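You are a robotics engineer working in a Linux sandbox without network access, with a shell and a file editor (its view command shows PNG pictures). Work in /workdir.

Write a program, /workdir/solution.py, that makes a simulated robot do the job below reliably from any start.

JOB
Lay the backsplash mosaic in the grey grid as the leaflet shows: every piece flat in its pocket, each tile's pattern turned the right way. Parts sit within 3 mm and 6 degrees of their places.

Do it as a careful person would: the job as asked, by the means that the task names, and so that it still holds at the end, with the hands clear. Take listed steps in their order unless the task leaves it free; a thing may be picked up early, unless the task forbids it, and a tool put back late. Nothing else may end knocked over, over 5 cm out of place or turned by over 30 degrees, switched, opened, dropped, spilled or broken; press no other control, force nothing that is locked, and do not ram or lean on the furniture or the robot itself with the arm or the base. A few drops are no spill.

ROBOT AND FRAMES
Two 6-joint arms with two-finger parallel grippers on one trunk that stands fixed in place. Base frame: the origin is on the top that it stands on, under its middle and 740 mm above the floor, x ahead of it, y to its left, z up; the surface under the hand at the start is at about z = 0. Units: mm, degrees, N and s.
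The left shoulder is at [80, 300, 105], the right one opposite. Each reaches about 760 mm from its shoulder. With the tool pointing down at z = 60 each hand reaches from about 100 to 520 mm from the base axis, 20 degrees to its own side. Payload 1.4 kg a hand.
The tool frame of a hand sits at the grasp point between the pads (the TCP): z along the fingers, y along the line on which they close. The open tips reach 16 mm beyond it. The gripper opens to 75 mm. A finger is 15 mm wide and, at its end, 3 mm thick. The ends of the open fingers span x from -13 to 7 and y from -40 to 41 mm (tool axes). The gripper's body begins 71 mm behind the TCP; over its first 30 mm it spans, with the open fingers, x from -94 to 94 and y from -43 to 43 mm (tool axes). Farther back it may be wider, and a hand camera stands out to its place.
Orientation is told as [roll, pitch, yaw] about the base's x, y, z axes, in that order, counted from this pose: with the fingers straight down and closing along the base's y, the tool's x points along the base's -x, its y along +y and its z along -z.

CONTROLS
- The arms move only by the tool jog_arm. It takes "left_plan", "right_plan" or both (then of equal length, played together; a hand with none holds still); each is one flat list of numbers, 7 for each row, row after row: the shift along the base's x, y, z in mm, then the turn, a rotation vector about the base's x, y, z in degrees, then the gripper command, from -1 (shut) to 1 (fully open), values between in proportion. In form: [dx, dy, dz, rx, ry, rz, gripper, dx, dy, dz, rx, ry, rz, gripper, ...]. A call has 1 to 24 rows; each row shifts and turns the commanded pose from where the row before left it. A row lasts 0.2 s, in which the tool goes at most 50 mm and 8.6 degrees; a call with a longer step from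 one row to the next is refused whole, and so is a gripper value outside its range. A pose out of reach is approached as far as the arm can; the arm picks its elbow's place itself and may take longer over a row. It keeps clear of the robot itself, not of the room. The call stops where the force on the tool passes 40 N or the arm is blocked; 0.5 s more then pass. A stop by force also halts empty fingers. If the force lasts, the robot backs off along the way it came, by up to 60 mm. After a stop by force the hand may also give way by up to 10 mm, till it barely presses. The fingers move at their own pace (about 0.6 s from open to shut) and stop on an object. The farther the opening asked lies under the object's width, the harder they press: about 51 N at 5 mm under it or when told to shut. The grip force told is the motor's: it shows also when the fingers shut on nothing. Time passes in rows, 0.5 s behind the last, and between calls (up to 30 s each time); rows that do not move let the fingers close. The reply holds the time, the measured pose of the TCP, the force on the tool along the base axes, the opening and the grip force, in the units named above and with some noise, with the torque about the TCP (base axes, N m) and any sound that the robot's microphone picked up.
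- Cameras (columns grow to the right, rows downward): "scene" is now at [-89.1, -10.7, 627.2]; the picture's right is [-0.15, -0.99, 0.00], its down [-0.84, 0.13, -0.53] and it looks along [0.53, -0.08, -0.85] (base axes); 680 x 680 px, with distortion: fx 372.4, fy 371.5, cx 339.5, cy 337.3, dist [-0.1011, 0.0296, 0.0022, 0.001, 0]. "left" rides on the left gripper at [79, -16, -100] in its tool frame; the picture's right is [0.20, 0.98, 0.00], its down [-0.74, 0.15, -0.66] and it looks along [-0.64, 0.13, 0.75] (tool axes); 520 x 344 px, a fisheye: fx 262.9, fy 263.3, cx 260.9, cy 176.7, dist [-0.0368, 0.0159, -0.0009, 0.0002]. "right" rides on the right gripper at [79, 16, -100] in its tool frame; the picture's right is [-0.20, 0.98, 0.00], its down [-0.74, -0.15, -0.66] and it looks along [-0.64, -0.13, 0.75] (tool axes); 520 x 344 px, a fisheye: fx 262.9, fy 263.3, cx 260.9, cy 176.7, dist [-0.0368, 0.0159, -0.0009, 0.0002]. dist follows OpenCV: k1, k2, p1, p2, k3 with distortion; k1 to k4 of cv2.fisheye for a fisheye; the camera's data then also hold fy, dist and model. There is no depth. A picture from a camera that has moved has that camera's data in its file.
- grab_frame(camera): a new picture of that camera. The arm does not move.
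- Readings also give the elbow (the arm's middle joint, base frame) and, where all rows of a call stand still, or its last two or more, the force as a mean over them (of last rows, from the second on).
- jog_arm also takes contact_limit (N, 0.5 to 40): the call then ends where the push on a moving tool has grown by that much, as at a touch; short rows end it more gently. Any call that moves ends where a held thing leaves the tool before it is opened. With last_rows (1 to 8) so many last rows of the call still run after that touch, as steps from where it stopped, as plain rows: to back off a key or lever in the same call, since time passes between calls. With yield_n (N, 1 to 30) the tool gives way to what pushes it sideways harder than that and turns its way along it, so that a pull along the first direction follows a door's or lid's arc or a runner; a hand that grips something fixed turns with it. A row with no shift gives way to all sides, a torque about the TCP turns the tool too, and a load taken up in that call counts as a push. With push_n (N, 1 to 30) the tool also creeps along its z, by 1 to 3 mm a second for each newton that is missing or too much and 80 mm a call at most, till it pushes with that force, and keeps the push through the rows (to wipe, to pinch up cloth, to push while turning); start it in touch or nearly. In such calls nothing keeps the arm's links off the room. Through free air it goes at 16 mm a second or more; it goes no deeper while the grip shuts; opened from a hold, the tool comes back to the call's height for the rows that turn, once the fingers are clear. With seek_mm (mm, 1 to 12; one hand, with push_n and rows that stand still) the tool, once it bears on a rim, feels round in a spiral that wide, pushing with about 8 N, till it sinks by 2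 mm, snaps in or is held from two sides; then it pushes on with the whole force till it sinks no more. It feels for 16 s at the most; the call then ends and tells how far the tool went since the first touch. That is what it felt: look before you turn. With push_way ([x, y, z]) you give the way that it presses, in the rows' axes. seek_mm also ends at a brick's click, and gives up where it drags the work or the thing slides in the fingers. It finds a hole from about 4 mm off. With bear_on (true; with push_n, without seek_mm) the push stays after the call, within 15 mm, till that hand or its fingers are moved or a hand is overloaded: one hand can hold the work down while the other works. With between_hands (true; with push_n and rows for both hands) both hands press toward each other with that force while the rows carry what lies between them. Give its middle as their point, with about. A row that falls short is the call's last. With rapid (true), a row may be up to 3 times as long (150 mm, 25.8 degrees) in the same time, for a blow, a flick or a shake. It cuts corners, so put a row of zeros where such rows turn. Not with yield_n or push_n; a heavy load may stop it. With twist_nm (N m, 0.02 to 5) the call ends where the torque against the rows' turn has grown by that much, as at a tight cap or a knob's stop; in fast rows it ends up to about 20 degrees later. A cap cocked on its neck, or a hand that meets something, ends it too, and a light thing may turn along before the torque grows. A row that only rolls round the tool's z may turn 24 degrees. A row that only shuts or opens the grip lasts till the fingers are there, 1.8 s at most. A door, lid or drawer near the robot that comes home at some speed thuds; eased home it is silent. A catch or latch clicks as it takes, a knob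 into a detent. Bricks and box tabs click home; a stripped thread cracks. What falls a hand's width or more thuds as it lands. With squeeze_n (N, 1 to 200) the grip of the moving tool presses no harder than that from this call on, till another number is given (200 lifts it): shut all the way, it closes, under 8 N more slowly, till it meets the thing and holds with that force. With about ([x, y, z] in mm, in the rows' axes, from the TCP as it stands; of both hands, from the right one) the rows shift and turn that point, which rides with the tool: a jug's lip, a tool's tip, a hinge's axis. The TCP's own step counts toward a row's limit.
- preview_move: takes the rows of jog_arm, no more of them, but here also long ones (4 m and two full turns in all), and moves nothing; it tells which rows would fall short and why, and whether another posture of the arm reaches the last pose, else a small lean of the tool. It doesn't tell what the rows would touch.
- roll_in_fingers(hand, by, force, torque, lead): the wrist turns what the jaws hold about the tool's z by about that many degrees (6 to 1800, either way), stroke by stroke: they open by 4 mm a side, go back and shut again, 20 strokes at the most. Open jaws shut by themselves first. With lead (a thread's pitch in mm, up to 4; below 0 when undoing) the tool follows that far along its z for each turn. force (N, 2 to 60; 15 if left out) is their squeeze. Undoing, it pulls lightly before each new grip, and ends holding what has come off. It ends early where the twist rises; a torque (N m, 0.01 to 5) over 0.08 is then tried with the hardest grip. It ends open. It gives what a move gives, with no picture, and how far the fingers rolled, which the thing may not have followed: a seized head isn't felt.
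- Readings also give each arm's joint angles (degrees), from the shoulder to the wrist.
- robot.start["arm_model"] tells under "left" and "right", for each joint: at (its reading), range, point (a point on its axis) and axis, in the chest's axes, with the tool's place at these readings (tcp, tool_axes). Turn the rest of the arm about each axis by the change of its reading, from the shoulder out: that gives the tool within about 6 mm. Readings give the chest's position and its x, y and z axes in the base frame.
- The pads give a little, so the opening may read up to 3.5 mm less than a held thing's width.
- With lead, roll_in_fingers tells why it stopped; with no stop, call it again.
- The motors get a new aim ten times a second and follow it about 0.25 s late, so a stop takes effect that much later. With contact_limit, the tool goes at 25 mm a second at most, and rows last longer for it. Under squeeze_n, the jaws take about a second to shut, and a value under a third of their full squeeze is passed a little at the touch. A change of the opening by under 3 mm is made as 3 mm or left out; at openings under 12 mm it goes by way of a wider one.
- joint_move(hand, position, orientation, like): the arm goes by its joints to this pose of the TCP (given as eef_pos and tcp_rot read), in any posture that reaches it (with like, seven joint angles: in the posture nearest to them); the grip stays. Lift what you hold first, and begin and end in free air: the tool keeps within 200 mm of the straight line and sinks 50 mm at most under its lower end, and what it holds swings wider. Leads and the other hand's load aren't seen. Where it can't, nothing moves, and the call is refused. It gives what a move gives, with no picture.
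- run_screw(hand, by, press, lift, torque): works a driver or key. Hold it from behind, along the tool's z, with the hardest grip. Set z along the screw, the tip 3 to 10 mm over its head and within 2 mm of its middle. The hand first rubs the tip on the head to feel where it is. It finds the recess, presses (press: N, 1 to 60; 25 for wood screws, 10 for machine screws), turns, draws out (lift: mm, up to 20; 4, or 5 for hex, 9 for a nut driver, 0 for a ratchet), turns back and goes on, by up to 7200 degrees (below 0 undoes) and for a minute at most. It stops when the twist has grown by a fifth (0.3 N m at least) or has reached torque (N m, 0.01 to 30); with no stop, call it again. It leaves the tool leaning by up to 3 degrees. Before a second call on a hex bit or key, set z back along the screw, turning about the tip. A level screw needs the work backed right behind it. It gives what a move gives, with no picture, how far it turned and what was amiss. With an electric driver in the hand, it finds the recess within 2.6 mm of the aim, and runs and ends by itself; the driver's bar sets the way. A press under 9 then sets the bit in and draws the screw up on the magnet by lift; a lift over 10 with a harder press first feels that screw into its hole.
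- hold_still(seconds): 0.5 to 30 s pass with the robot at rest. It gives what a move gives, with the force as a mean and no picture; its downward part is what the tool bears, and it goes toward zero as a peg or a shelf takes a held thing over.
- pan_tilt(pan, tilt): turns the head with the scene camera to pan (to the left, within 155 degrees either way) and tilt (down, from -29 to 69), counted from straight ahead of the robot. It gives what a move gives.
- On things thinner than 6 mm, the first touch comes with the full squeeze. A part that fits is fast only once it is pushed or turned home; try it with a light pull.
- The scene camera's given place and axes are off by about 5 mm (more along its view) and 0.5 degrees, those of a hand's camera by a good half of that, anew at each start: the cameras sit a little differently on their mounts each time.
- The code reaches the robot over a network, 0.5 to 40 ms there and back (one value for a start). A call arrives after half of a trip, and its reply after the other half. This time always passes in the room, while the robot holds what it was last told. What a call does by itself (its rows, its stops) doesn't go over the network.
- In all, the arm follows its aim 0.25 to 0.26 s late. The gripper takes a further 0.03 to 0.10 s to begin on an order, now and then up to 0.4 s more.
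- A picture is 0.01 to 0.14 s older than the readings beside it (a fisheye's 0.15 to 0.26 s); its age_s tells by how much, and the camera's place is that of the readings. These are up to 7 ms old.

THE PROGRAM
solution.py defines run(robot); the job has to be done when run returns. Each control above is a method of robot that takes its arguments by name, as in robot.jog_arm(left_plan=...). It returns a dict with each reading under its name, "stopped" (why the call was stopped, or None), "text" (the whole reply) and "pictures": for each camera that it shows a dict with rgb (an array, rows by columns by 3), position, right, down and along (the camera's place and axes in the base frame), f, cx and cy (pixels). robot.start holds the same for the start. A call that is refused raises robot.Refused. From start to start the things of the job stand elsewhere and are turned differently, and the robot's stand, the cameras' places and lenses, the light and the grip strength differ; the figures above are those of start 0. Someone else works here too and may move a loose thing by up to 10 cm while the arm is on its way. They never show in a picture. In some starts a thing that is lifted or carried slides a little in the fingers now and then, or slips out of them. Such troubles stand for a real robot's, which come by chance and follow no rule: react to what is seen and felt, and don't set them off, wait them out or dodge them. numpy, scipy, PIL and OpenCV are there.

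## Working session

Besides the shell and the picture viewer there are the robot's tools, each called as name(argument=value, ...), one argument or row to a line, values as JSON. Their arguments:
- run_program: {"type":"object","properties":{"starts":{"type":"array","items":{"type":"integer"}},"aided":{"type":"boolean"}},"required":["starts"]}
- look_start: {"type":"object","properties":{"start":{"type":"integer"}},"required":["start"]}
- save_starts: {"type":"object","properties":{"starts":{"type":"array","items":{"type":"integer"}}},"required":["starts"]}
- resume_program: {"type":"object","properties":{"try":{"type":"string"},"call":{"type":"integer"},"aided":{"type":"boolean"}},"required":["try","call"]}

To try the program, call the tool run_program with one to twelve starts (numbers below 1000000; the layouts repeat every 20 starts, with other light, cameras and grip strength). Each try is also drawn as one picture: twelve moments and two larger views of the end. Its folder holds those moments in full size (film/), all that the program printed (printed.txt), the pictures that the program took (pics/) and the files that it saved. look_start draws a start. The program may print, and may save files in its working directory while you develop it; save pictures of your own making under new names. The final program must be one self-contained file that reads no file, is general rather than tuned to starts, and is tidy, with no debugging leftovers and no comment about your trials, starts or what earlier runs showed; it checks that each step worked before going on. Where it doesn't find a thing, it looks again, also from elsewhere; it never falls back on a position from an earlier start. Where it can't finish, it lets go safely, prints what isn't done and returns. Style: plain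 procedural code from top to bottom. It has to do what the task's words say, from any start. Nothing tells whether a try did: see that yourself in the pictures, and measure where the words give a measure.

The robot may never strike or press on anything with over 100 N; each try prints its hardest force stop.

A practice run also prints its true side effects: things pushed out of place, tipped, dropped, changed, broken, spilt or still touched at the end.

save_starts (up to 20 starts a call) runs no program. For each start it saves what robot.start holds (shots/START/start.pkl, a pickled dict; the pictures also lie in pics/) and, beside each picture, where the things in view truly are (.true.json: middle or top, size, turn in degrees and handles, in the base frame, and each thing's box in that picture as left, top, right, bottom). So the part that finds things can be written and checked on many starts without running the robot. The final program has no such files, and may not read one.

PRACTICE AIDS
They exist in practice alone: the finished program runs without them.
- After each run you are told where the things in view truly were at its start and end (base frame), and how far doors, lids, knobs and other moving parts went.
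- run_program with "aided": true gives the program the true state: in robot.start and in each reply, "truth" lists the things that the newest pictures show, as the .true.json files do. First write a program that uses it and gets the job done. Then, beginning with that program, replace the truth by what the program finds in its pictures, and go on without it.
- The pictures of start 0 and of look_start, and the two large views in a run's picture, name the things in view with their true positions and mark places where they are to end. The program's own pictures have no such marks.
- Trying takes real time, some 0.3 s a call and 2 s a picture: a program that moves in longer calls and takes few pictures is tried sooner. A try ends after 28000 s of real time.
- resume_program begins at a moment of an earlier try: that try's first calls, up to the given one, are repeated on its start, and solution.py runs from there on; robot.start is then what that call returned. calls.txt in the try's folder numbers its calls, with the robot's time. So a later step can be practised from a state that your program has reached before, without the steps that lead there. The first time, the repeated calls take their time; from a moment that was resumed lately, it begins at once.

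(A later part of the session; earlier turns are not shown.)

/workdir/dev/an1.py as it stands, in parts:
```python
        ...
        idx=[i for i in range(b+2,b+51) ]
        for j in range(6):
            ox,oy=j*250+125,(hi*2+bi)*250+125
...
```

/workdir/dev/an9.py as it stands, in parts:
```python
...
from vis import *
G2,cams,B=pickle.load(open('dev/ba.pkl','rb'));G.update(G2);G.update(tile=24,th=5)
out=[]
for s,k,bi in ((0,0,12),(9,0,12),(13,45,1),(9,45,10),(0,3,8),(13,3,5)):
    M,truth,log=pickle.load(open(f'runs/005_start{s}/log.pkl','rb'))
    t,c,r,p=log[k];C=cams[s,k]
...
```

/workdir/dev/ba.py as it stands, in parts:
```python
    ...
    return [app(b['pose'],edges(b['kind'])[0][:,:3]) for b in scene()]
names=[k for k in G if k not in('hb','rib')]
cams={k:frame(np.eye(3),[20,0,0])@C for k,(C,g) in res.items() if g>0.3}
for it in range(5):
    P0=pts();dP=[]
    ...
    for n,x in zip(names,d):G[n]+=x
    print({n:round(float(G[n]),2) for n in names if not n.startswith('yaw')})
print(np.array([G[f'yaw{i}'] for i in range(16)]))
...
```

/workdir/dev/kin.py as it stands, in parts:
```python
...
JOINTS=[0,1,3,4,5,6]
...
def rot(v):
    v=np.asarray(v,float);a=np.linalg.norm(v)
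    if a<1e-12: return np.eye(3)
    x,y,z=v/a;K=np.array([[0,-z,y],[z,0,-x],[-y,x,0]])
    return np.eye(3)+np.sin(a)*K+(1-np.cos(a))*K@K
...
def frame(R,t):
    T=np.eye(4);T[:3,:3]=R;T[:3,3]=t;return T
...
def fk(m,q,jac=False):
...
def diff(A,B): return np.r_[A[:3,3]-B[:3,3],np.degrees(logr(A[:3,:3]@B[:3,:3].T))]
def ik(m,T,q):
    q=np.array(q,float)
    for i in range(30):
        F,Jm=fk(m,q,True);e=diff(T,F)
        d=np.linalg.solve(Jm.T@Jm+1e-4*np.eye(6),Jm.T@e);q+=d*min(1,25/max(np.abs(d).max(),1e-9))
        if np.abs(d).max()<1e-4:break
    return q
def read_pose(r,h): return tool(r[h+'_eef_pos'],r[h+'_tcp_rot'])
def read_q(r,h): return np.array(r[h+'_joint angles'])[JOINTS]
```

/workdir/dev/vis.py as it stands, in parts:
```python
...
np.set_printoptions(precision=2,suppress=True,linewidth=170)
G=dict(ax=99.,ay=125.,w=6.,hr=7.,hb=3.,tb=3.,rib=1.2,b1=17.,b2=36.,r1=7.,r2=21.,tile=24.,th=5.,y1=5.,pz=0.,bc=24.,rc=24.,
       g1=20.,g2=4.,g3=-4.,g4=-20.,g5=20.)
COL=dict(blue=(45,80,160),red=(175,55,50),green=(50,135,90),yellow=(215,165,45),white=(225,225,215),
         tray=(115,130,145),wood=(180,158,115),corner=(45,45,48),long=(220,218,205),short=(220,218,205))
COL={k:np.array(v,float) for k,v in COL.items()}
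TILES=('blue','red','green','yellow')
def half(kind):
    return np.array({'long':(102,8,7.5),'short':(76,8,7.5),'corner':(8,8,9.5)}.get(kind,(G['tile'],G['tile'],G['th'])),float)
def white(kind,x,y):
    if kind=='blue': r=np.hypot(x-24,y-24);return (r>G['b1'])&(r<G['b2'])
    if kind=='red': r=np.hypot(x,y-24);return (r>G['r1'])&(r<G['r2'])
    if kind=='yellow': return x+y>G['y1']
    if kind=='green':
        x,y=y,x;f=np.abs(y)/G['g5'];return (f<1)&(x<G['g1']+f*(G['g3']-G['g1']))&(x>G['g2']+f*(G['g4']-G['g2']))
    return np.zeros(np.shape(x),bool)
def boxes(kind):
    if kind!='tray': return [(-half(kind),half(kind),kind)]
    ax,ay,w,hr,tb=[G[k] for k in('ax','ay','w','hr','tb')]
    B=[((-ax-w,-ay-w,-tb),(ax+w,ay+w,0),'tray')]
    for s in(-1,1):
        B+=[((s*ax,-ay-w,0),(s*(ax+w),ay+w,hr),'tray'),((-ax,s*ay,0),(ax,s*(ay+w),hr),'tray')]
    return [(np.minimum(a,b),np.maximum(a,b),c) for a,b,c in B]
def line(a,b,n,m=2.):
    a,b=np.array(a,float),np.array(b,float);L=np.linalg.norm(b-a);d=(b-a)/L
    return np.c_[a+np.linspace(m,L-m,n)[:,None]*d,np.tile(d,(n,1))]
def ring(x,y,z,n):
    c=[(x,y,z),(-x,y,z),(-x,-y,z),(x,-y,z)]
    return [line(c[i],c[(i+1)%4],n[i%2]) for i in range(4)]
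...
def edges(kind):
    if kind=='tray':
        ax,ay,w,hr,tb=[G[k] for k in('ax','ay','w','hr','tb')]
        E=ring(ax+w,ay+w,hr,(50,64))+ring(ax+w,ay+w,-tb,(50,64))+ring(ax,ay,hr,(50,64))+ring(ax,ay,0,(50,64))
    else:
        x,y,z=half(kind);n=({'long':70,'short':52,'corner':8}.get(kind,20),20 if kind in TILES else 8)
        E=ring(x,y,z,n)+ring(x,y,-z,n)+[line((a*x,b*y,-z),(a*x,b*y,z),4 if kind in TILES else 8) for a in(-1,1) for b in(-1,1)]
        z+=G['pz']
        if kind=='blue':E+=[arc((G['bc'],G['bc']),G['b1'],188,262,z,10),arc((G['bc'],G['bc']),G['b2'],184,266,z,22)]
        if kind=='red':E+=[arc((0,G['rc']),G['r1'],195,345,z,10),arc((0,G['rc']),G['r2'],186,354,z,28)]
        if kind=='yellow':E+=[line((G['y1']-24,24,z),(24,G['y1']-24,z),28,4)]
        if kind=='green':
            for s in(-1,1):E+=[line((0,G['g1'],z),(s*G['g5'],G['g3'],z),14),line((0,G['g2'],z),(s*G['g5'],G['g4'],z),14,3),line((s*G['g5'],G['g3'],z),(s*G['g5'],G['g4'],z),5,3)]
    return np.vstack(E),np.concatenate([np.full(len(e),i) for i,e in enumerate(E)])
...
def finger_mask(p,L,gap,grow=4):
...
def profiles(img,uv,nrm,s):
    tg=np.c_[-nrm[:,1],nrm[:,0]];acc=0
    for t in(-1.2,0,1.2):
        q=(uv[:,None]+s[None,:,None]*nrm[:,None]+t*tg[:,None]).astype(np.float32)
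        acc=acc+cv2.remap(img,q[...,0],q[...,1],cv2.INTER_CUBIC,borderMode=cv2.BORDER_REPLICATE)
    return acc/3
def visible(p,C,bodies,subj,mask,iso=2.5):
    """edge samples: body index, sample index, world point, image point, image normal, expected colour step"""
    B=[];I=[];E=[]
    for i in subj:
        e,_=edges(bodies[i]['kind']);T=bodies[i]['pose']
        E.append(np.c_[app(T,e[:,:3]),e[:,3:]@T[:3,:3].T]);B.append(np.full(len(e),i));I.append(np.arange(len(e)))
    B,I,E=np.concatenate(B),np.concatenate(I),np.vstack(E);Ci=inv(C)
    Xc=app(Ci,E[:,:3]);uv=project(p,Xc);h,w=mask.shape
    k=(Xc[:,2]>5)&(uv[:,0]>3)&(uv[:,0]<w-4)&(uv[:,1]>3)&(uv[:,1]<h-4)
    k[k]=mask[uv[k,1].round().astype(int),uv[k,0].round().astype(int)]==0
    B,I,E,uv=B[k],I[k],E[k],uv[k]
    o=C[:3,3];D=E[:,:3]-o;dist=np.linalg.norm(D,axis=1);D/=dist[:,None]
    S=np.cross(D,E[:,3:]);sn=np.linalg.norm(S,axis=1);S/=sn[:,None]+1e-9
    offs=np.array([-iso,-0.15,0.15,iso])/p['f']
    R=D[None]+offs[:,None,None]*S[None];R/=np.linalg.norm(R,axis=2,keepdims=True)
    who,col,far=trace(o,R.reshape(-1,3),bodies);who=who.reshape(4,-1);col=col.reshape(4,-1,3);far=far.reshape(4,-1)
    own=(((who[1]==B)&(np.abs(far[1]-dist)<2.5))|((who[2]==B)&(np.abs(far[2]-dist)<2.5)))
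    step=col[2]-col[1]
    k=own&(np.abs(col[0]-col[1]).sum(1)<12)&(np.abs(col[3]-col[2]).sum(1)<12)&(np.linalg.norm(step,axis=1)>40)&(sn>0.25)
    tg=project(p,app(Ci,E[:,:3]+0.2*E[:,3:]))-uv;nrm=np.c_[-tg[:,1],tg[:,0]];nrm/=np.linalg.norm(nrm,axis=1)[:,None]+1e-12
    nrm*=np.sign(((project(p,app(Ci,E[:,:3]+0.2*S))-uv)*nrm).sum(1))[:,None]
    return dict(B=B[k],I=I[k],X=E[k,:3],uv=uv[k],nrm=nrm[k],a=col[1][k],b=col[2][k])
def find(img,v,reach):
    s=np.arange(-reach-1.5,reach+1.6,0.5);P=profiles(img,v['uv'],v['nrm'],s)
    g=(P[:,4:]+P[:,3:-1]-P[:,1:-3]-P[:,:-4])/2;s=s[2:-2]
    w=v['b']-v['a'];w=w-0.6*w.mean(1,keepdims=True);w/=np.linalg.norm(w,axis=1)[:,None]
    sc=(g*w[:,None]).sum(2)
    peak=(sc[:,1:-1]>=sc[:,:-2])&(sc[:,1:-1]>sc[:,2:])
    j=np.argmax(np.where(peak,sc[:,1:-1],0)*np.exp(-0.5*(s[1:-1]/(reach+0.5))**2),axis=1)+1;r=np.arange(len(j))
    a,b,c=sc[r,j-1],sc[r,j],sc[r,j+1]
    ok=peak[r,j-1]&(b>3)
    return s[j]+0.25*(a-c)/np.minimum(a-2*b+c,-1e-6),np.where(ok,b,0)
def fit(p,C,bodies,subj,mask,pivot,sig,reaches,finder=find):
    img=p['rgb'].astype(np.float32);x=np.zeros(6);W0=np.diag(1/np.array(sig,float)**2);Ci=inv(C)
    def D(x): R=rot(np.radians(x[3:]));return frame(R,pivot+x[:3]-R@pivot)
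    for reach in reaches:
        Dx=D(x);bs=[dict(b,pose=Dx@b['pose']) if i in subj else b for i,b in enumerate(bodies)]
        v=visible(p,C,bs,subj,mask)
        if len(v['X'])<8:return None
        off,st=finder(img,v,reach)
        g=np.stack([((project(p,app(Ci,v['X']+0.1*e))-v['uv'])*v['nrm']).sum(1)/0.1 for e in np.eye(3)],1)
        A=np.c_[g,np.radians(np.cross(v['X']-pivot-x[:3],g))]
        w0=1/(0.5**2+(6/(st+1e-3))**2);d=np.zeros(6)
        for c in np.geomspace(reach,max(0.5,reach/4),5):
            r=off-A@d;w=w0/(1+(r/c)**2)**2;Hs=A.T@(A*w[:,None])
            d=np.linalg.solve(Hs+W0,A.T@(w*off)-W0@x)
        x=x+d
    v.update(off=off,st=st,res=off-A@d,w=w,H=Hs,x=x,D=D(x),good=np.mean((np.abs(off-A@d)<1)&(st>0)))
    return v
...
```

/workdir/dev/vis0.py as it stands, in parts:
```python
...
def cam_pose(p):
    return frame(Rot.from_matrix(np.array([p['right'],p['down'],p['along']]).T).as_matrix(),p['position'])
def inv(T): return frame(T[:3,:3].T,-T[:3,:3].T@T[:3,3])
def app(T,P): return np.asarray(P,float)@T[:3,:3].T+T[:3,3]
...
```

View /workdir/pics/a.png

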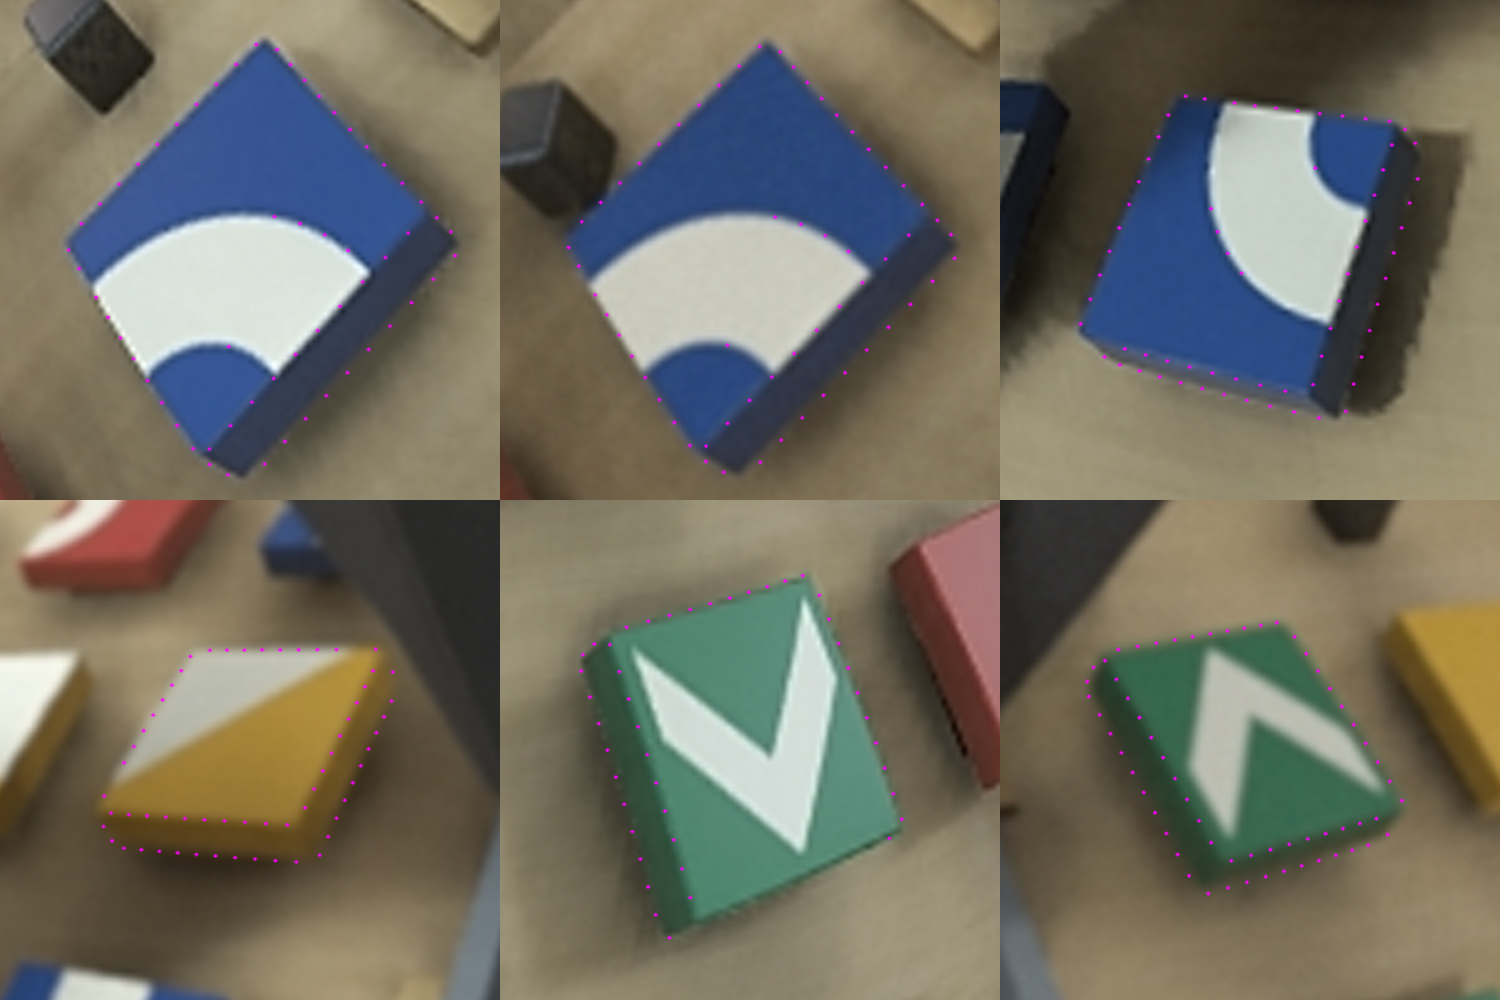

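```bash
cd /workdir && python3 - <<'EOF'
s=open('dev/vis.py').read()
s=s.replace("pz=0.,bc=24.,rc=24.,","bot=3.,sw=8.,st=7.5,sb=6.,").replace("G['bc']","24").replace("G['rc']","24").replace("        z+=G['pz']\n","")
s=s.replace("w=6.,hr=7.,hb=3.,tb=3.","w=7.,hr=7.,hb=3.,tb=2.").replace("b1=17.,b2=36.,r1=7.,r2=21.","b1=16.2,b2=36.2,r1=6.5,r2=21.2")
s=s.replace("{'long':(102,8,7.5),'short':(76,8,7.5),","{'long':(102,G['sw'],G['st']),'short':(76,G['sw'],G['st']),")
s=s.replace("def white(","def bot(kind): return G['bot'] if kind in TILES else G['sb'] if kind!='corner' else 9.5\ndef white(")
s=s.replace("[(-half(kind),half(kind),kind)]","[(np.r_[-half(kind)[:2],-bot(kind)],half(kind),kind)]")
s=s.replace("ring(x,y,-z,n)+[line((a*x,b*y,-z)","ring(x,y,-bot(kind),n)+[line((a*x,b*y,-bot(kind))")
s=s.replace("    w=v['b']-v['a'];w=w-0.6*w.mean(1,keepdims=True);w/=np.linalg.norm(w,axis=1)[:,None]\n","""    unit=lambda x:x/np.linalg.norm(x,axis=1)[:,None]
    w=unit(v['b'])-unit(v['a']);plain=(np.linalg.norm(w,axis=1)<0.16)|(np.maximum(v['a'][:,2],v['b'][:,2])>200)
    w[plain]=(v['b']-v['a'])[plain]*[0.6,0.8,1];w=unit(w)
""")
open('dev/vis.py','w').write(s)
EOF
time python3 dev/ba.py | tail -n 32
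```

```text
{'ax': 98.99, 'ay': 124.95, 'w': 6.94, 'hr': 7.06, 'tb': 0.91, 'b1': 16.18, 'b2': 36.2, 'r1': 6.38, 'r2': 21.14, 'tile': 23.89, 'th': 5.37, 'y1': 5.46, 'bot': 3.23, 'sw': 8.06, 'st': 7.6, 'sb': 5.99, 'g1': 20.14, 'g2': 3.67, 'g3': -4.62, 'g4': -20.53, 'g5': 20.21, 'tx': 0.01, 'ty': 0.05, 'tz': -0.24, 'tyaw': -0.01}
{'ax': 98.99, 'ay': 124.95, 'w': 6.92, 'hr': 7.12, 'tb': 0.48, 'b1': 16.17, 'b2': 36.21, 'r1': 6.32, 'r2': 21.13, 'tile': 23.85, 'th': 5.55, 'y1': 5.63, 'bot': 3.38, 'sw': 8.08, 'st': 7.69, 'sb': 6.01, 'g1': 20.24, 'g2': 3.58, 'g3': -4.82, 'g4': -20.74, 'g5': 20.28, 'tx': 0.03, 'ty': 0.07, 'tz': -0.35, 'tyaw': -0.01}
{'ax': 98.99, 'ay': 124.96, 'w': 6.92, 'hr': 7.19, 'tb': 0.29, 'b1': 16.17, 'b2': 36.22, 'r1': 6.29, 'r2': 21.13, 'tile': 23.82, 'th': 5.64, 'y1': 5.69, 'bot': 3.47, 'sw': 8.09, 'st': 7.74, 'sb': 6.0, 'g1': 20.3, 'g2': 3.56, 'g3': -4.89, 'g4': -20.84, 'g5': 20.32, 'tx': 0.03, 'ty': 0.07, 'tz': -0.41, 'tyaw': -0.02}
{'ax': 98.99, 'ay': 124.97, 'w': 6.91, 'hr': 7.24, 'tb': 0.19, 'b1': 16.17, 'b2': 36.23, 'r1': 6.28, 'r2': 21.14, 'tile': 23.81, 'th': 5.69, 'y1': 5.7, 'bot': 3.5, 'sw': 8.1, 'st': 7.78, 'sb': 6.02, 'g1': 20.33, 'g2': 3.56, 'g3': -4.9, 'g4': -20.87, 'g5': 20.32, 'tx': 0.03, 'ty': 0.07, 'tz': -0.44, 'tyaw': -0.02}
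{'ax': 98.99, 'ay': 124.97, 'w': 6.91, 'hr': 7.28, 'tb': 0.13, 'b1': 16.17, 'b2': 36.23, 'r1': 6.27, 'r2': 21.14, 'tile': 23.81, 'th': 5.72, 'y1': 5.71, 'bot': 3.52, 'sw': 8.11, 'st': 7.81, 'sb': 6.05, 'g1': 20.35, 'g2': 3.56, 'g3': -4.9, 'g4': -20.89, 'g5': 20.33, 'tx': 0.03, 'ty': 0.07, 'tz': -0.46, 'tyaw': -0.02}
[ 0.46 -0.16  0.24 -0.18  0.06  0.26 -0.32  0.04 -0.38 -0.12  0.6  -0.5  -0.17  0.02 -0.43 -0.07]
('blue', 0) 13224 mad 0.25 >1 0.02 st 39.0
('blue', 1) 6095 mad 0.46 >1 0.2 st 14.0
('blue', 2) 1190 mad 0.38 >1 0.01 st 26.0
('blue', 3) 5889 mad 0.2 >1 0.0 st 122.0
('green', 0) 7666 mad 0.21 >1 0.03 st 28.0
('green', 1) 4654 mad 0.57 >1 0.27 st 9.0
('green', 2) 865 mad 0.52 >1 0.01 st 18.0
('green', 3) 6049 mad 0.19 >1 0.0 st 114.0
('long', 0) 4671 mad 0.19 >1 0.0 st 91.0
('long', 1) 514 mad 0.45 >1 0.26 st 16.0
('long', 2) 735 mad 0.89 >1 0.16 st 24.0
('red', 0) 6214 mad 0.24 >1 0.1 st 36.0
('red', 1) 3653 mad 0.8 >1 0.38 st 13.0
('red', 2) 658 mad 0.3 >1 0.01 st 27.0
('red', 3) 2566 mad 0.14 >1 0.0 st 106.0
('short', 0) 4495 mad 0.18 >1 0.0 st 105.0
('short', 1) 1339 mad 2.0 >1 0.64 st 10.0
('short', 2) 824 mad 1.13 >1 0.29 st 19.0
('tray', 0) 17744 mad 0.14 >1 0.0 st 17.0
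('tray', 1) 1912 mad 0.38 >1 0.17 st 10.0
('tray', 2) 13787 mad 0.14 >1 0.01 st 35.0
('tray', 3) 13102 mad 0.73 >1 0.26 st 25.0
('yellow', 0) 13678 mad 0.25 >1 0.1 st 77.0
('yellow', 1) 6740 mad 1.78 >1 0.59 st 11.0
('yellow', 2) 1325 mad 0.36 >1 0.04 st 18.0
('yellow', 3) 5121 mad 0.14 >1 0.0 st 69.0
real	0m37.089s
user	1m11.250s
sys	0m1.298s
```

```bash
cd /workdir && cat > dev/an10.py <<'EOF'
import sys;sys.path.insert(0,'dev')
from vis import *
G2,cams,B=pickle.load(open('dev/ba.pkl','rb'));G.update(G2)
logs={s:pickle.load(open(f'runs/005_start{s}/log.pkl','rb')) for s in(0,9,13)}
prof={}
for gam in (1,2.2):
  st={}
  for (s,k),C in cams.items():
    t,c,r,p=logs[s][2][k];mask=finger_mask(p,inv(read_pose(r,c))@cam_pose(p),75,12)
    img=(255*(p['rgb']/255.)**gam).astype(np.float32)
    v=visible(p,C,B,range(len(B)),mask);off,w=find(img,v,2)
    for bi in np.unique(v['B']):
        kind=B[bi]['kind']
        if kind not in TILES:continue
        m=(v['B']==bi)&(w>0);eid=edges(kind)[1][v['I']%len(edges(kind)[1])]
        mm=m&(eid>=12);sg=np.sign(v['b'][:,2]-v['a'][:,2])
        st.setdefault((s,c),[]).append(-(off*sg)[mm])
        if gam==1 and s==0 and c=='right':
            for name,sel in (('pattern',mm),('bottom',(v['B']==bi)&(eid>=4)&(eid<8))):
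                if sel.sum()==0:continue
                own=np.where((np.abs(v['a'][sel]-COL['wood']).sum(1)<1)|(v['a'][sel][:,2]>200),-1,1)
                prof.setdefault((kind,name),[]).append(profiles(img,v['uv'][sel],v['nrm'][sel]*own[:,None],np.arange(-5,5.1,1)))
  print(gam,{k:(np.median(np.concatenate(x)).round(2),np.std(np.concatenate(x)).round(2)) for k,x in st.items()})
for k in (('yellow','pattern'),('yellow','bottom'),('blue','bottom'),('red','pattern')):
    print(k);print(np.vstack(prof[k]).mean(0).T.round(0))
EOF
time python3 dev/an10.py
```

```text
1 {(0, 'right'): (np.float64(-0.08), np.float64(0.14)), (0, 'left'): (np.float64(0.01), np.float64(0.15)), (9, 'right'): (np.float64(-0.0), np.float64(0.15)), (9, 'left'): (np.float64(0.08), np.float64(0.21)), (13, 'right'): (np.float64(0.09), np.float64(0.22)), (13, 'left'): (np.float64(-0.07), np.float64(0.18))}
2.2 {(0, 'right'): (np.float64(-0.21), np.float64(0.15)), (0, 'left'): (np.float64(-0.19), np.float64(0.17)), (9, 'right'): (np.float64(-0.21), np.float64(0.17)), (9, 'left'): (np.float64(-0.21), np.float64(0.21)), (13, 'right'): (np.float64(-0.24), np.float64(0.23)), (13, 'left'): (np.float64(-0.23), np.float64(0.2))}
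('yellow', 'pattern')
[[192. 196. 198. 197. 190. 206. 225. 217. 212. 206. 199.]
 [165. 169. 171. 171. 169. 196. 227. 225. 220. 213. 204.]
 [ 87.  89.  91.  93. 102. 151. 206. 215. 213. 204. 194.]]
('yellow', 'bottom')
[[130. 117. 111. 108. 106.  92.  74.  80.  88.  94. 101.]
 [109.  95.  89.  87.  88.  78.  65.  73.  82.  88.  96.]
 [ 58.  48.  44.  44.  50.  49.  45.  57.  66.  72.  79.]]
('blue', 'bottom')
[[58. 57. 54. 52. 55. 64. 74. 81. 87. 92. 98.]
 [70. 67. 63. 59. 60. 65. 71. 76. 82. 87. 92.]
 [94. 88. 81. 76. 71. 67. 64. 63. 66. 70. 75.]]
('red', 'pattern')
[[133. 139. 144. 144. 135. 167. 208. 198. 193. 191. 189.]
 [ 88.  91.  92.  91.  90. 140. 201. 201. 199. 196. 191.]
 [ 82.  85.  87.  88.  86. 134. 195. 194. 191. 188. 183.]]
real	0m7.449s
user	0m7.257s
sys	0m0.396s
```

```bash
cd /workdir && python3 - <<'EOF'
s=open('dev/vis.py').read()
a=s.index("def find(");b=s.index("def fit(")
s=s[:a]+'''def find(img,v,reach):
    s=np.arange(-reach-2,reach+2.1,0.5);P=np.maximum(profiles(img,v['uv'],v['nrm'],s),0);s=s[2:-2]
    slope=lambda P:(P[:,4:]+P[:,3:-1]-P[:,1:-3]-P[:,:-4])/2
    unit=lambda x:x/(np.linalg.norm(x,axis=1)[:,None]+1e-9)
    w=unit(v['b'])-unit(v['a']);plain=(np.linalg.norm(w,axis=1)<0.16)|(np.maximum(v['a'][:,2],v['b'][:,2])>200)
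    w[plain]=(v['b']-v['a'])[plain]*[0.6,0.8,1];w=unit(w)
    sc=(slope(P)*w[:,None]).sum(2)
    peak=(sc[:,2:-2]>=sc[:,1:-3])&(sc[:,2:-2]>sc[:,3:-1])
    j=np.argmax(np.where(peak,sc[:,2:-2],0)*np.exp(-0.5*(s[2:-2]/(reach+0.5))**2),axis=1)+2;r=np.arange(len(j))
    st=np.where(peak[r,j-2]&(sc[r,j]>3),sc[r,j],0)
    g=slope((P/255)**2.2);lin=(g*unit(g[r,j])[:,None]).sum(2)
    j=j-1+np.argmax(np.stack([lin[r,j+k] for k in(-1,0,1)],1),1)
    a,b,c=lin[r,j-1],lin[r,j],lin[r,j+1]
    return s[j]+np.clip(0.25*(a-c)/np.minimum(a-2*b+c,-1e-9),-0.75,0.75),st
'''+s[b:]
s=s.replace("        w0=1/(0.5**2+(6/(st+1e-3))**2);d=np.zeros(6)","        w0=1/(0.5**2+(6/(st+1e-3))**2)*v['trust'];d=np.zeros(6)")
s=s.replace("    return dict(B=B[k],","    trust=np.where(Z<-0.01,0.1,1)\n    return dict(trust=trust[k],B=B[k],")
s=s.replace("B=[];I=[];E=[]","B=[];I=[];E=[];Z=[]").replace("I.append(np.arange(len(e)))","I.append(np.arange(len(e)));Z.append(e[:,2]-(1 if bodies[i]['kind']=='tray' else 0))")
s=s.replace("B,I,E,uv=B[k],I[k],E[k],uv[k]","B,I,E,uv,Z=B[k],I[k],E[k],uv[k],np.concatenate(Z)[k]")
open('dev/vis.py','w').write(s)
s=open('dev/ba.py').read()
s=s.replace("not in('hb','rib')","not in('hb','rib','th')").replace("range(5)","range(6)").replace("    print({n","    if it>3:print({n")
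open('dev/ba.py','w').write(s)
EOF
time python3 dev/ba.py | tail -n 31
```

```text
{'ax': 99.02, 'ay': 125.12, 'w': 6.77, 'hr': 7.48, 'tb': 1.3, 'b1': 16.41, 'b2': 35.91, 'r1': 6.58, 'r2': 20.83, 'tile': 23.71, 'y1': 6.07, 'bot': 4.62, 'sw': 7.33, 'st': 7.01, 'sb': 7.41, 'g1': 19.98, 'g2': 4.05, 'g3': -5.1, 'g4': -20.18, 'g5': 20.1, 'tx': 0.11, 'ty': 0.05, 'tz': -1.52, 'tyaw': -0.02}
{'ax': 99.02, 'ay': 125.12, 'w': 6.77, 'hr': 7.52, 'tb': 1.26, 'b1': 16.41, 'b2': 35.91, 'r1': 6.58, 'r2': 20.83, 'tile': 23.71, 'y1': 6.07, 'bot': 4.65, 'sw': 7.33, 'st': 7.01, 'sb': 7.45, 'g1': 19.99, 'g2': 4.05, 'g3': -5.1, 'g4': -20.18, 'g5': 20.1, 'tx': 0.11, 'ty': 0.05, 'tz': -1.56, 'tyaw': -0.02}
[ 0.4  -0.08  0.25 -0.1  -0.1   0.04 -0.24  0.12 -0.11 -0.15  0.51 -0.46 -0.1  -0.03 -0.42  0.11]
('blue', 0) 13292 mad 0.21 >1 0.01 st 39.0
('blue', 1) 6258 mad 0.47 >1 0.28 st 14.0
('blue', 2) 1198 mad 0.22 >1 0.0 st 25.0
('blue', 3) 5871 mad 0.12 >1 0.0 st 121.0
('green', 0) 7788 mad 0.2 >1 0.02 st 28.0
('green', 1) 4702 mad 0.63 >1 0.36 st 9.0
('green', 2) 873 mad 0.19 >1 0.01 st 18.0
('green', 3) 6060 mad 0.12 >1 0.0 st 113.0
('long', 0) 3885 mad 0.15 >1 0.0 st 95.0
('long', 1) 463 mad 0.45 >1 0.28 st 13.0
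('long', 2) 739 mad 0.54 >1 0.12 st 23.0
('red', 0) 6224 mad 0.22 >1 0.05 st 36.0
('red', 1) 3728 mad 0.85 >1 0.41 st 13.0
('red', 2) 666 mad 0.17 >1 0.0 st 27.0
('red', 3) 2609 mad 0.11 >1 0.0 st 105.0
('short', 0) 4023 mad 0.16 >1 0.0 st 105.0
('short', 1) 1305 mad 1.92 >1 0.64 st 9.0
('short', 2) 816 mad 0.76 >1 0.21 st 19.0
('tray', 0) 17879 mad 0.18 >1 0.0 st 17.0
('tray', 1) 1990 mad 0.31 >1 0.16 st 10.0
('tray', 2) 13843 mad 0.13 >1 0.02 st 35.0
('tray', 3) 13112 mad 0.83 >1 0.29 st 25.0
('yellow', 0) 13699 mad 0.16 >1 0.03 st 76.0
('yellow', 1) 6817 mad 1.1 >1 0.44 st 11.0
('yellow', 2) 1332 mad 0.3 >1 0.07 st 18.0
('yellow', 3) 5092 mad 0.13 >1 0.0 st 69.0
real	0m39.721s
user	1m16.295s
sys	0m1.396s
```

```bash
cd /workdir && cat > dev/an11.py <<'EOF'
import sys;sys.path.insert(0,'dev')
from vis import *
from scipy.optimize import least_squares
G2,cams,B=pickle.load(open('dev/ba.pkl','rb'))
def L0(h):
    s=1 if h=='right' else -1
    al=np.array([-79,-16*s,92.3]);al/=np.linalg.norm(al)
    return None
for s in(0,9,13):
  M,truth,log=pickle.load(open(f'runs/005_start{s}/log.pkl','rb'))
  for h in('left','right'):
    Ls=[inv(read_pose(r,h))@cam_pose(p) for t,c,r,p in log if c==h and t=='grip'];L=Ls[-1]
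    D=[]
    for k,(t,c,r,p) in enumerate(log):
        if c==h and (s,k) in cams:
            q=ik(M[h],cam_pose(p)@inv(L),read_q(r,h));qp=read_q(log[k-1][2],h)
            D.append((q,np.sign(q-qp),cams[s,k]))
    def lever(q):
        Jm=fk(M[h],q,True)[1];return Jm[2]/5
    lv=[lever(q) for q,_,_ in D]
    def res(x,mode):
        out=[]
        for (q,sg,C),l in zip(D,lv):
            dq=x[:6].copy()
            if mode>=1: dq+=x[12:18]*l
            if mode>=2: dq+=x[18:24]*sg
            if mode>=3: dq+=x[24:30]*np.sin(np.radians(q))+x[30:36]*np.cos(np.radians(q))
            T=fk(M[h],q+dq)@frame(rot(np.radians(x[9:12])),x[6:9])
            out.append(diff(C@inv(L),T)*[1,1,1,3,3,3])
        return np.r_[np.concatenate(out),x*0.1]
    for mode in (0,1,2,3):
        o=least_squares(res,np.zeros(36),args=(mode,),loss='soft_l1');e=o.fun[:-36].reshape(-1,6)/[1,1,1,3,3,3]
        print(s,h,mode,'rms',1.48*np.median(np.abs(e),0),'dq',o.x[:6].round(1),'mount',o.x[6:12].round(1), o.x[12:18].round(1) if mode else '',o.x[18:24].round(2) if mode>1 else '')
EOF
time python3 dev/an11.py | cut -c1-230
```

```text
0 left 0 rms [1.05 3.18 1.3  0.17 0.14 0.18] dq [-1.2  1.4 -0.8  2.3  0.7 -0.8] mount [-6.9  1.8  2.1  0.1 -0.2 -0.6]  
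0 left 1 rms [1.03 3.18 0.69 0.2  0.15 0.17] dq [-1.2  2.8 -2.5  2.7  0.7 -0.8] mount [-6.7  2.   3.   0.1 -0.2 -0.7] [-0.   0.9 -1.4  0.2  0.9  0.2] 
0 left 2 rms [0.64 3.05 0.71 0.2  0.15 0.09] dq [-1.2  2.4 -2.3  2.5  0.7 -0.8] mount [-7.3  2.   1.9  0.2 -0.3 -0.7] [ 0.   0.6 -1.5  0.4  0.8  1.4] [-0.19 -0.09 -0.04 -0.   -0.13 -0.1 ]
0 left 3 rms [0.85 2.35 0.55 0.21 0.09 0.14] dq [-2.4  0.8 -0.5  2.2  3.4 -0.8] mount [-5.8  2.2  2.2  0.1  0.2 -0.9] [-0.  -0.4 -0.1 -2.8 -3.2  1.9] [-0.11 -0.13 -0.09 -0.05 -0.14 -0.12]
0 right 0 rms [0.87 0.47 1.17 0.15 0.15 0.19] dq [-0.2 -0.5  1.3 -1.2 -1.1  0.4] mount [-1.8 -0.3 -2.6 -0.1 -0.2  0.6]  
0 right 1 rms [0.82 0.48 0.72 0.15 0.12 0.19] dq [-0.2 -1.4  2.2 -0.6 -1.1  0.4] mount [-1.2 -0.2  0.3 -0.  -0.1  0.6] [ 0.  -0.7  1.6 -2.7 -1.3 -3.6] 
0 right 2 rms [0.76 0.52 0.58 0.15 0.12 0.12] dq [-0.2 -1.7  2.3 -0.7 -1.1  0.4] mount [-1.7 -0.3 -0.1 -0.  -0.1  0.6] [ 0.  -1.   1.5 -1.9 -0.6 -4.4] [-0.06 -0.13 -0.06 -0.09 -0.09 -0.05]
0 right 3 rms [0.25 0.27 0.49 0.12 0.1  0.14] dq [-0.4 -0.6  1.2 -2.4 -2.5  0.4] mount [-1.5 -0.3  0.5 -0.  -0.2  0.6] [-0.  -0.2  0.6 -1.4 -0.3 -4.9] [-0.13 -0.11 -0.03 -0.07 -0.09 -0.06]
9 left 0 rms [0.86 2.78 1.65 0.21 0.15 0.2 ] dq [-1.1  2.1 -1.2  2.4  1.2  0.3] mount [ 0.  -4.3 -8.1  0.3 -0.1  2.8]  
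9 left 1 rms [0.9  2.68 1.34 0.25 0.17 0.21] dq [-1.1  2.9 -2.6  2.6  1.3  0.3] mount [ 0.2 -4.2 -7.4  0.3 -0.1  2.8] [ 0.   0.6 -1.4  0.4  0.9  1.9] 
9 left 2 rms [0.68 2.27 1.52 0.25 0.14 0.16] dq [-1.1  2.8 -2.8  2.7  1.2  0.3] mount [-0.3 -4.1 -7.3  0.4 -0.2  2.7] [-0.   0.4 -1.4  0.4  0.9  0.5] [-0.17 -0.    0.04 -0.01 -0.11 -0.09]
9 left 3 rms [0.92 1.67 1.34 0.22 0.15 0.2 ] dq [0.4 3.1 1.9 5.3 1.7 0.3] mount [ 1.5 -4.1 -5.8  0.3  0.2  2.7] [-0.  -1.7  0.3 -3.1 -3.   4.2] [-0.09 -0.1  -0.08 -0.04 -0.11 -0.14]
9 right 0 rms [0.91 0.96 1.67 0.3  0.23 0.16] dq [ 0.1 -0.5  1.7 -1.8 -1.2  0.5] mount [-1.3  1.8 -4.5  0.   0.  -0.8]  
9 right 1 rms [0.8  0.76 1.13 0.29 0.18 0.15] dq [ 0.1 -1.4  2.6 -1.1 -1.2  0.6] mount [-0.7  1.9 -1.1  0.1  0.1 -0.9] [ 0.  -0.7  1.7 -3.3 -1.  -4.3] 
9 right 2 rms [0.62 0.92 1.17 0.28 0.18 0.11] dq [ 0.1 -1.9  2.8 -1.3 -1.2  0.6] mount [-1.3  1.8 -1.9  0.1  0.1 -0.8] [ 0.  -1.2  1.7 -2.5 -0.4 -5.9] [-0.07 -0.2  -0.05 -0.07 -0.1   0.02]
9 right 3 rms [0.42 0.43 1.05 0.26 0.14 0.15] dq [-0.2  0.9  1.1 -1.6 -6.8  0.6] mount [-1.1  1.8 -1.3  0.1  0.  -0.8] [-0.   0.1  0.3 -1.5  0.1 -4.9] [-0.12 -0.18 -0.02 -0.06 -0.09 -0.03]
13 left 0 rms [1.27 1.83 1.19 0.17 0.27 0.16] dq [-1.3  2.1 -1.5  3.2  1.1 -3. ] mount [ 4.7  1.  -8.3  0.2  0.4  2.1]  
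13 left 1 rms [0.83 1.59 0.66 0.26 0.25 0.16] dq [-1.3  3.4 -3.6  4.   1.1 -3. ] mount [ 5.3  1.1 -5.2  0.2  0.3  2.1] [ 0.   0.9 -1.3 -1.2 -0.   0.4] 
13 left 2 rms [0.66 2.23 0.66 0.27 0.16 0.1 ] dq [-1.3  3.4 -3.   3.5  1.1 -2.9] mount [ 4.2  0.9 -7.4  0.3  0.2  2.2] [-0.   0.9 -1.4  0.5  1.6  0.1] [-0.09 -0.17 -0.28 -0.07 -0.17 -0.01]
13 left 3 rms [0.74 1.15 0.61 0.22 0.13 0.15] dq [-2.7  3.2 -1.5  2.3  1.8 -2.9] mount [ 6.5  1.  -6.9  0.1  0.8  2. ] [-0.  -0.5  0.4 -3.4 -3.7 -0.4] [-0.1  -0.34 -0.47 -0.15 -0.19 -0.03]
13 right 0 rms [0.71 0.74 1.45 0.22 0.15 0.17] dq [ 0.3 -0.5  1.8 -1.7  0.7  2.9] mount [-2.9  1.6 -4.1  0.3 -0.1  1.6]  
13 right 1 rms [0.85 0.69 0.87 0.29 0.17 0.16] dq [ 0.3 -1.6  2.9 -1.   0.7  2.9] mount [-2.3  1.8 -1.   0.3  0.   1.5] [ 0.  -0.8  1.9 -3.2 -1.1 -2.7] 
13 right 2 rms [0.74 0.59 0.91 0.26 0.14 0.14] dq [ 0.3 -1.9  2.9 -1.   0.7  3. ] mount [-2.7  1.8 -1.2  0.3 -0.   1.5] [ 0.  -1.1  1.8 -2.8 -0.5 -3.1] [-0.05 -0.13 -0.03 -0.05 -0.12 -0.06]
13 right 3 rms [0.4  0.29 0.85 0.26 0.12 0.13] dq [ 0.6  0.4  0.6 -1.5 -1.4  3.1] mount [-2.4  1.8 -0.4  0.3 -0.1  1.6] [ 0.   0.3  0.  -1.6 -0.2 -3.5] [-0.11 -0.09  0.04 -0.01 -0.11 -0.09]
real	0m55.542s
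user	0m55.601s
sys	0m0.104s
```

```bash
cd /workdir && cat > dev/an12.py <<'EOF'
import sys;sys.path.insert(0,'dev')
from vis import *
G2,cams,B=pickle.load(open('dev/ba.pkl','rb'))
def chain(m,q,x):
    # x: 7x6 link errors, then 6 sag
    T=frame(np.eye(3),[0,0,105.]);F=[];A=[];P=[]
    lev=fk(m,q,True)[1][2]/5
    for k in range(7):
        p=np.array(m['point'][JOINTS[k]] if k<6 else m['tcp'],float)
        F.append((T[:3,:3].copy(),app(T,p)))
        R=rot(np.radians(x[6*k+3:6*k+6]));T=T@frame(R,p-R@p+x[6*k:6*k+3])
        if k<6:
            a=np.array(m['axis'][JOINTS[k]]);a/=np.linalg.norm(a);A.append(T[:3,:3]@a);P.append(app(T,p))
            r=rot(a*np.radians(q[k]-m['at'][JOINTS[k]]+x[42+k]*lev[k]));T=T@frame(r,p-r@p)
    E=T@frame(Rot.from_matrix(np.array(m['tool_axes']).T).as_matrix(),m['tcp']);t=E[:3,3]
    Jx=np.zeros((6,48))
    for k,(R,p) in enumerate(F):
        Jx[:3,6*k:6*k+3]=R;Jx[:3,6*k+3:6*k+6]=np.radians(np.cross(R.T,t-p)).T;Jx[3:,6*k+3:6*k+6]=R
    Jq=np.vstack([np.radians(np.cross(A,t-np.array(P))).T,np.array(A).T])
    Jx[:,42:]=Jq*lev
    return E,Jx,Jq
sig=np.r_[np.tile([2,2,2,1.5,1.5,1.5],7),np.ones(6)];sig[36:39]=4
for s in(0,9,13):
  M,truth,log=pickle.load(open(f'runs/005_start{s}/log.pkl','rb'))
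  for h in('left','right'):
    Ls=[inv(read_pose(r,h))@cam_pose(p) for t,c,r,p in log if c==h and t=='grip'];L=Ls[-1]
    D=[]
    for k,(t,c,r,p) in enumerate(log):
        if c==h and (s,k) in cams:
            q=ik(M[h],cam_pose(p)@inv(L),read_q(r,h));qp=read_q(log[k-1][2],h)
            D.append((q,np.sign(q-qp),cams[s,k]@inv(L)))
    def solve(D,bl):
        x=np.zeros(48)
        for it in range(4):
            H=np.diag(1/sig**2);b=-H@x
            for q,sg,T in D:
                E,Jx,_=chain(M[h],q-bl*sg,x);W=np.diag(1/np.array([.7,.7,.7,.15,.15,.15])**2);e=diff(T,E)
                if it>1:W=W/(1+e@W@e/20)
                H=H+Jx.T@W@Jx;b=b+Jx.T@W@e
            x+=np.linalg.solve(H,b)
        return x
    for bl in(0,0.1):
        x=solve(D,bl);e=np.array([diff(T,chain(M[h],q-bl*sg,x)[0]) for q,sg,T in D])
        x5=solve(D[:5],bl);e5=np.array([diff(T,chain(M[h],q-bl*sg,x5)[0]) for q,sg,T in D[5:]])
        print(s,h,bl,1.48*np.median(np.abs(e),0),'from5',1.48*np.median(np.abs(e5),0),x[42:].round(1))
    print(x[:42].reshape(7,6).round(1).tolist())
EOF
time python3 dev/an12.py | cut -c1-330
```

```text
0 left 0 [0.92 0.68 0.38 0.07 0.12 0.2 ] from5 [1.03 1.79 0.8  0.16 0.18 0.26] [ 0.  -0.1 -0.3 -0.7 -0.6 -0. ]
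0 left 0.1 [0.47 0.6  0.28 0.08 0.04 0.12] from5 [0.95 1.43 0.5  0.12 0.18 0.19] [ 0.  -0.3 -0.1 -0.7 -0.5  0. ]
[[11.0, -0.3, -0.8, 0.1, -0.4, 0.1], [-0.1, 0.3, -0.8, -0.2, -0.4, 0.0], [-0.5, 0.3, -0.1, 0.1, 0.5, -0.1], [-0.1, 0.3, 0.3, 0.1, 1.2, -0.0], [-0.1, 0.3, 0.3, 0.1, 1.3, 0.4], [-0.1, -0.3, -1.2, 0.2, -0.0, 0.2], [6.0, 2.9, -4.6, 0.1, -0.3, 0.5]]
0 right 0 [0.61 0.56 0.25 0.11 0.07 0.13] from5 [1.07 1.05 0.31 0.11 0.15 0.21] [ 0.  -0.2  0.1 -1.  -1.3 -0.1]
0 right 0.1 [0.39 0.2  0.17 0.06 0.05 0.08] from5 [0.77 0.68 0.39 0.09 0.13 0.14] [ 0.  -0.2  0.2 -0.3 -0.7 -0.2]
[[-1.9, -2.8, 0.2, -0.2, -0.7, -0.2], [-0.1, 0.5, 0.2, 0.3, 0.1, -0.2], [0.2, 0.5, 0.8, -0.1, 0.4, -0.0], [0.2, 0.5, -0.4, -0.2, -0.6, -0.2], [0.1, 0.5, 0.3, 0.9, -0.4, -0.0], [0.1, -0.0, -0.0, 0.9, 0.2, -0.3], [1.7, -0.5, -0.1, 0.0, -0.1, -0.3]]
9 left 0 [0.72 0.58 0.25 0.11 0.09 0.19] from5 [0.97 1.42 0.55 0.24 0.13 0.24] [ 0.  -0.1 -0.4 -0.6 -1.   0.1]
9 left 0.1 [0.7  0.5  0.21 0.12 0.06 0.1 ] from5 [1.56 1.49 0.34 0.17 0.14 0.1 ] [ 0.  -0.4 -0.2 -0.6 -0.7  0.1]
[[9.7, 0.1, -0.6, 0.2, -0.9, 0.3], [0.4, 0.5, -0.7, 0.4, 0.0, 0.2], [-0.2, 0.5, -0.2, -0.1, 0.2, -0.2], [0.6, 0.5, 0.5, -0.2, 1.2, -0.2], [0.1, 0.5, 0.3, 0.1, 1.4, 0.3], [0.1, 0.3, 0.4, -0.0, 0.1, -0.6], [-0.8, -4.1, 1.7, -0.1, -0.2, -1.1]]
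9 right 0 [0.57 0.41 0.2  0.1  0.11 0.1 ] from5 [1.   1.02 0.43 0.09 0.18 0.2 ] [ 0.  -0.2  0.1 -0.8 -1.4  0. ]
9 right 0.1 [0.4  0.26 0.14 0.04 0.04 0.08] from5 [0.71 1.05 0.54 0.09 0.13 0.17] [ 0.  -0.2  0.1 -0.1 -0.9 -0. ]
[[-2.0, -1.7, -0.0, -0.2, -1.5, -0.3], [-0.3, 0.7, 0.0, 0.3, 0.8, -0.4], [0.4, 0.7, 0.9, -0.2, 0.7, -0.0], [0.0, 0.7, -0.7, -0.4, -1.0, -0.2], [-0.0, 0.7, 1.0, 1.4, -0.6, -0.1], [-0.0, 0.4, 0.3, 1.2, 0.2, 0.6], [1.4, 2.0, 1.1, 0.0, 0.0, 0.8]]
13 left 0 [0.71 0.82 0.27 0.04 0.14 0.13] from5 [1.06 1.87 0.77 0.14 0.32 0.15] [ 0.  -0.2 -0.1 -0.7 -0.7  0. ]
13 left 0.1 [0.67 0.87 0.25 0.1  0.13 0.12] from5 [1.65 2.17 0.56 0.14 0.36 0.17] [ 0.  -0.4 -0.1 -0.6 -0.3  0.1]
[[9.5, 0.5, -0.4, 0.0, -0.6, 0.0], [0.5, 0.3, -0.6, -0.3, 0.2, -0.0], [-0.6, 0.3, -1.3, 0.4, 0.2, 0.1], [0.7, 0.3, 0.6, 0.2, 1.5, 0.3], [0.1, 0.3, 0.5, 0.1, 1.8, 0.1], [0.1, 0.1, 0.9, 0.1, -0.3, -2.2], [-4.6, 1.2, 3.6, -0.0, 0.2, -2.1]]
13 right 0 [0.61 0.64 0.13 0.11 0.08 0.17] from5 [1.18 0.88 0.39 0.1  0.14 0.18] [ 0.  -0.2  0.2 -0.9 -1.3  0. ]
13 right 0.1 [0.42 0.22 0.09 0.05 0.08 0.11] from5 [0.75 0.46 0.67 0.18 0.16 0.16] [ 0.  -0.2  0.3 -0.3 -0.8 -0. ]
[[-1.8, -3.3, 0.0, -0.2, -1.3, 0.0], [-0.2, 0.2, 0.1, 0.4, 0.8, 0.0], [0.3, 0.2, 0.6, -0.0, 0.6, -0.0], [0.3, 0.2, -0.6, -0.2, -0.9, -0.2], [-0.1, 0.2, 1.2, 0.1, -0.5, -0.3], [-0.1, -0.1, 0.2, 0.1, 0.1, -2.0], [2.9, 1.8, 0.9, -0.3, -0.0, -1.8]]
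real	0m1.842s
user	0m1.970s
sys	0m0.078s
```

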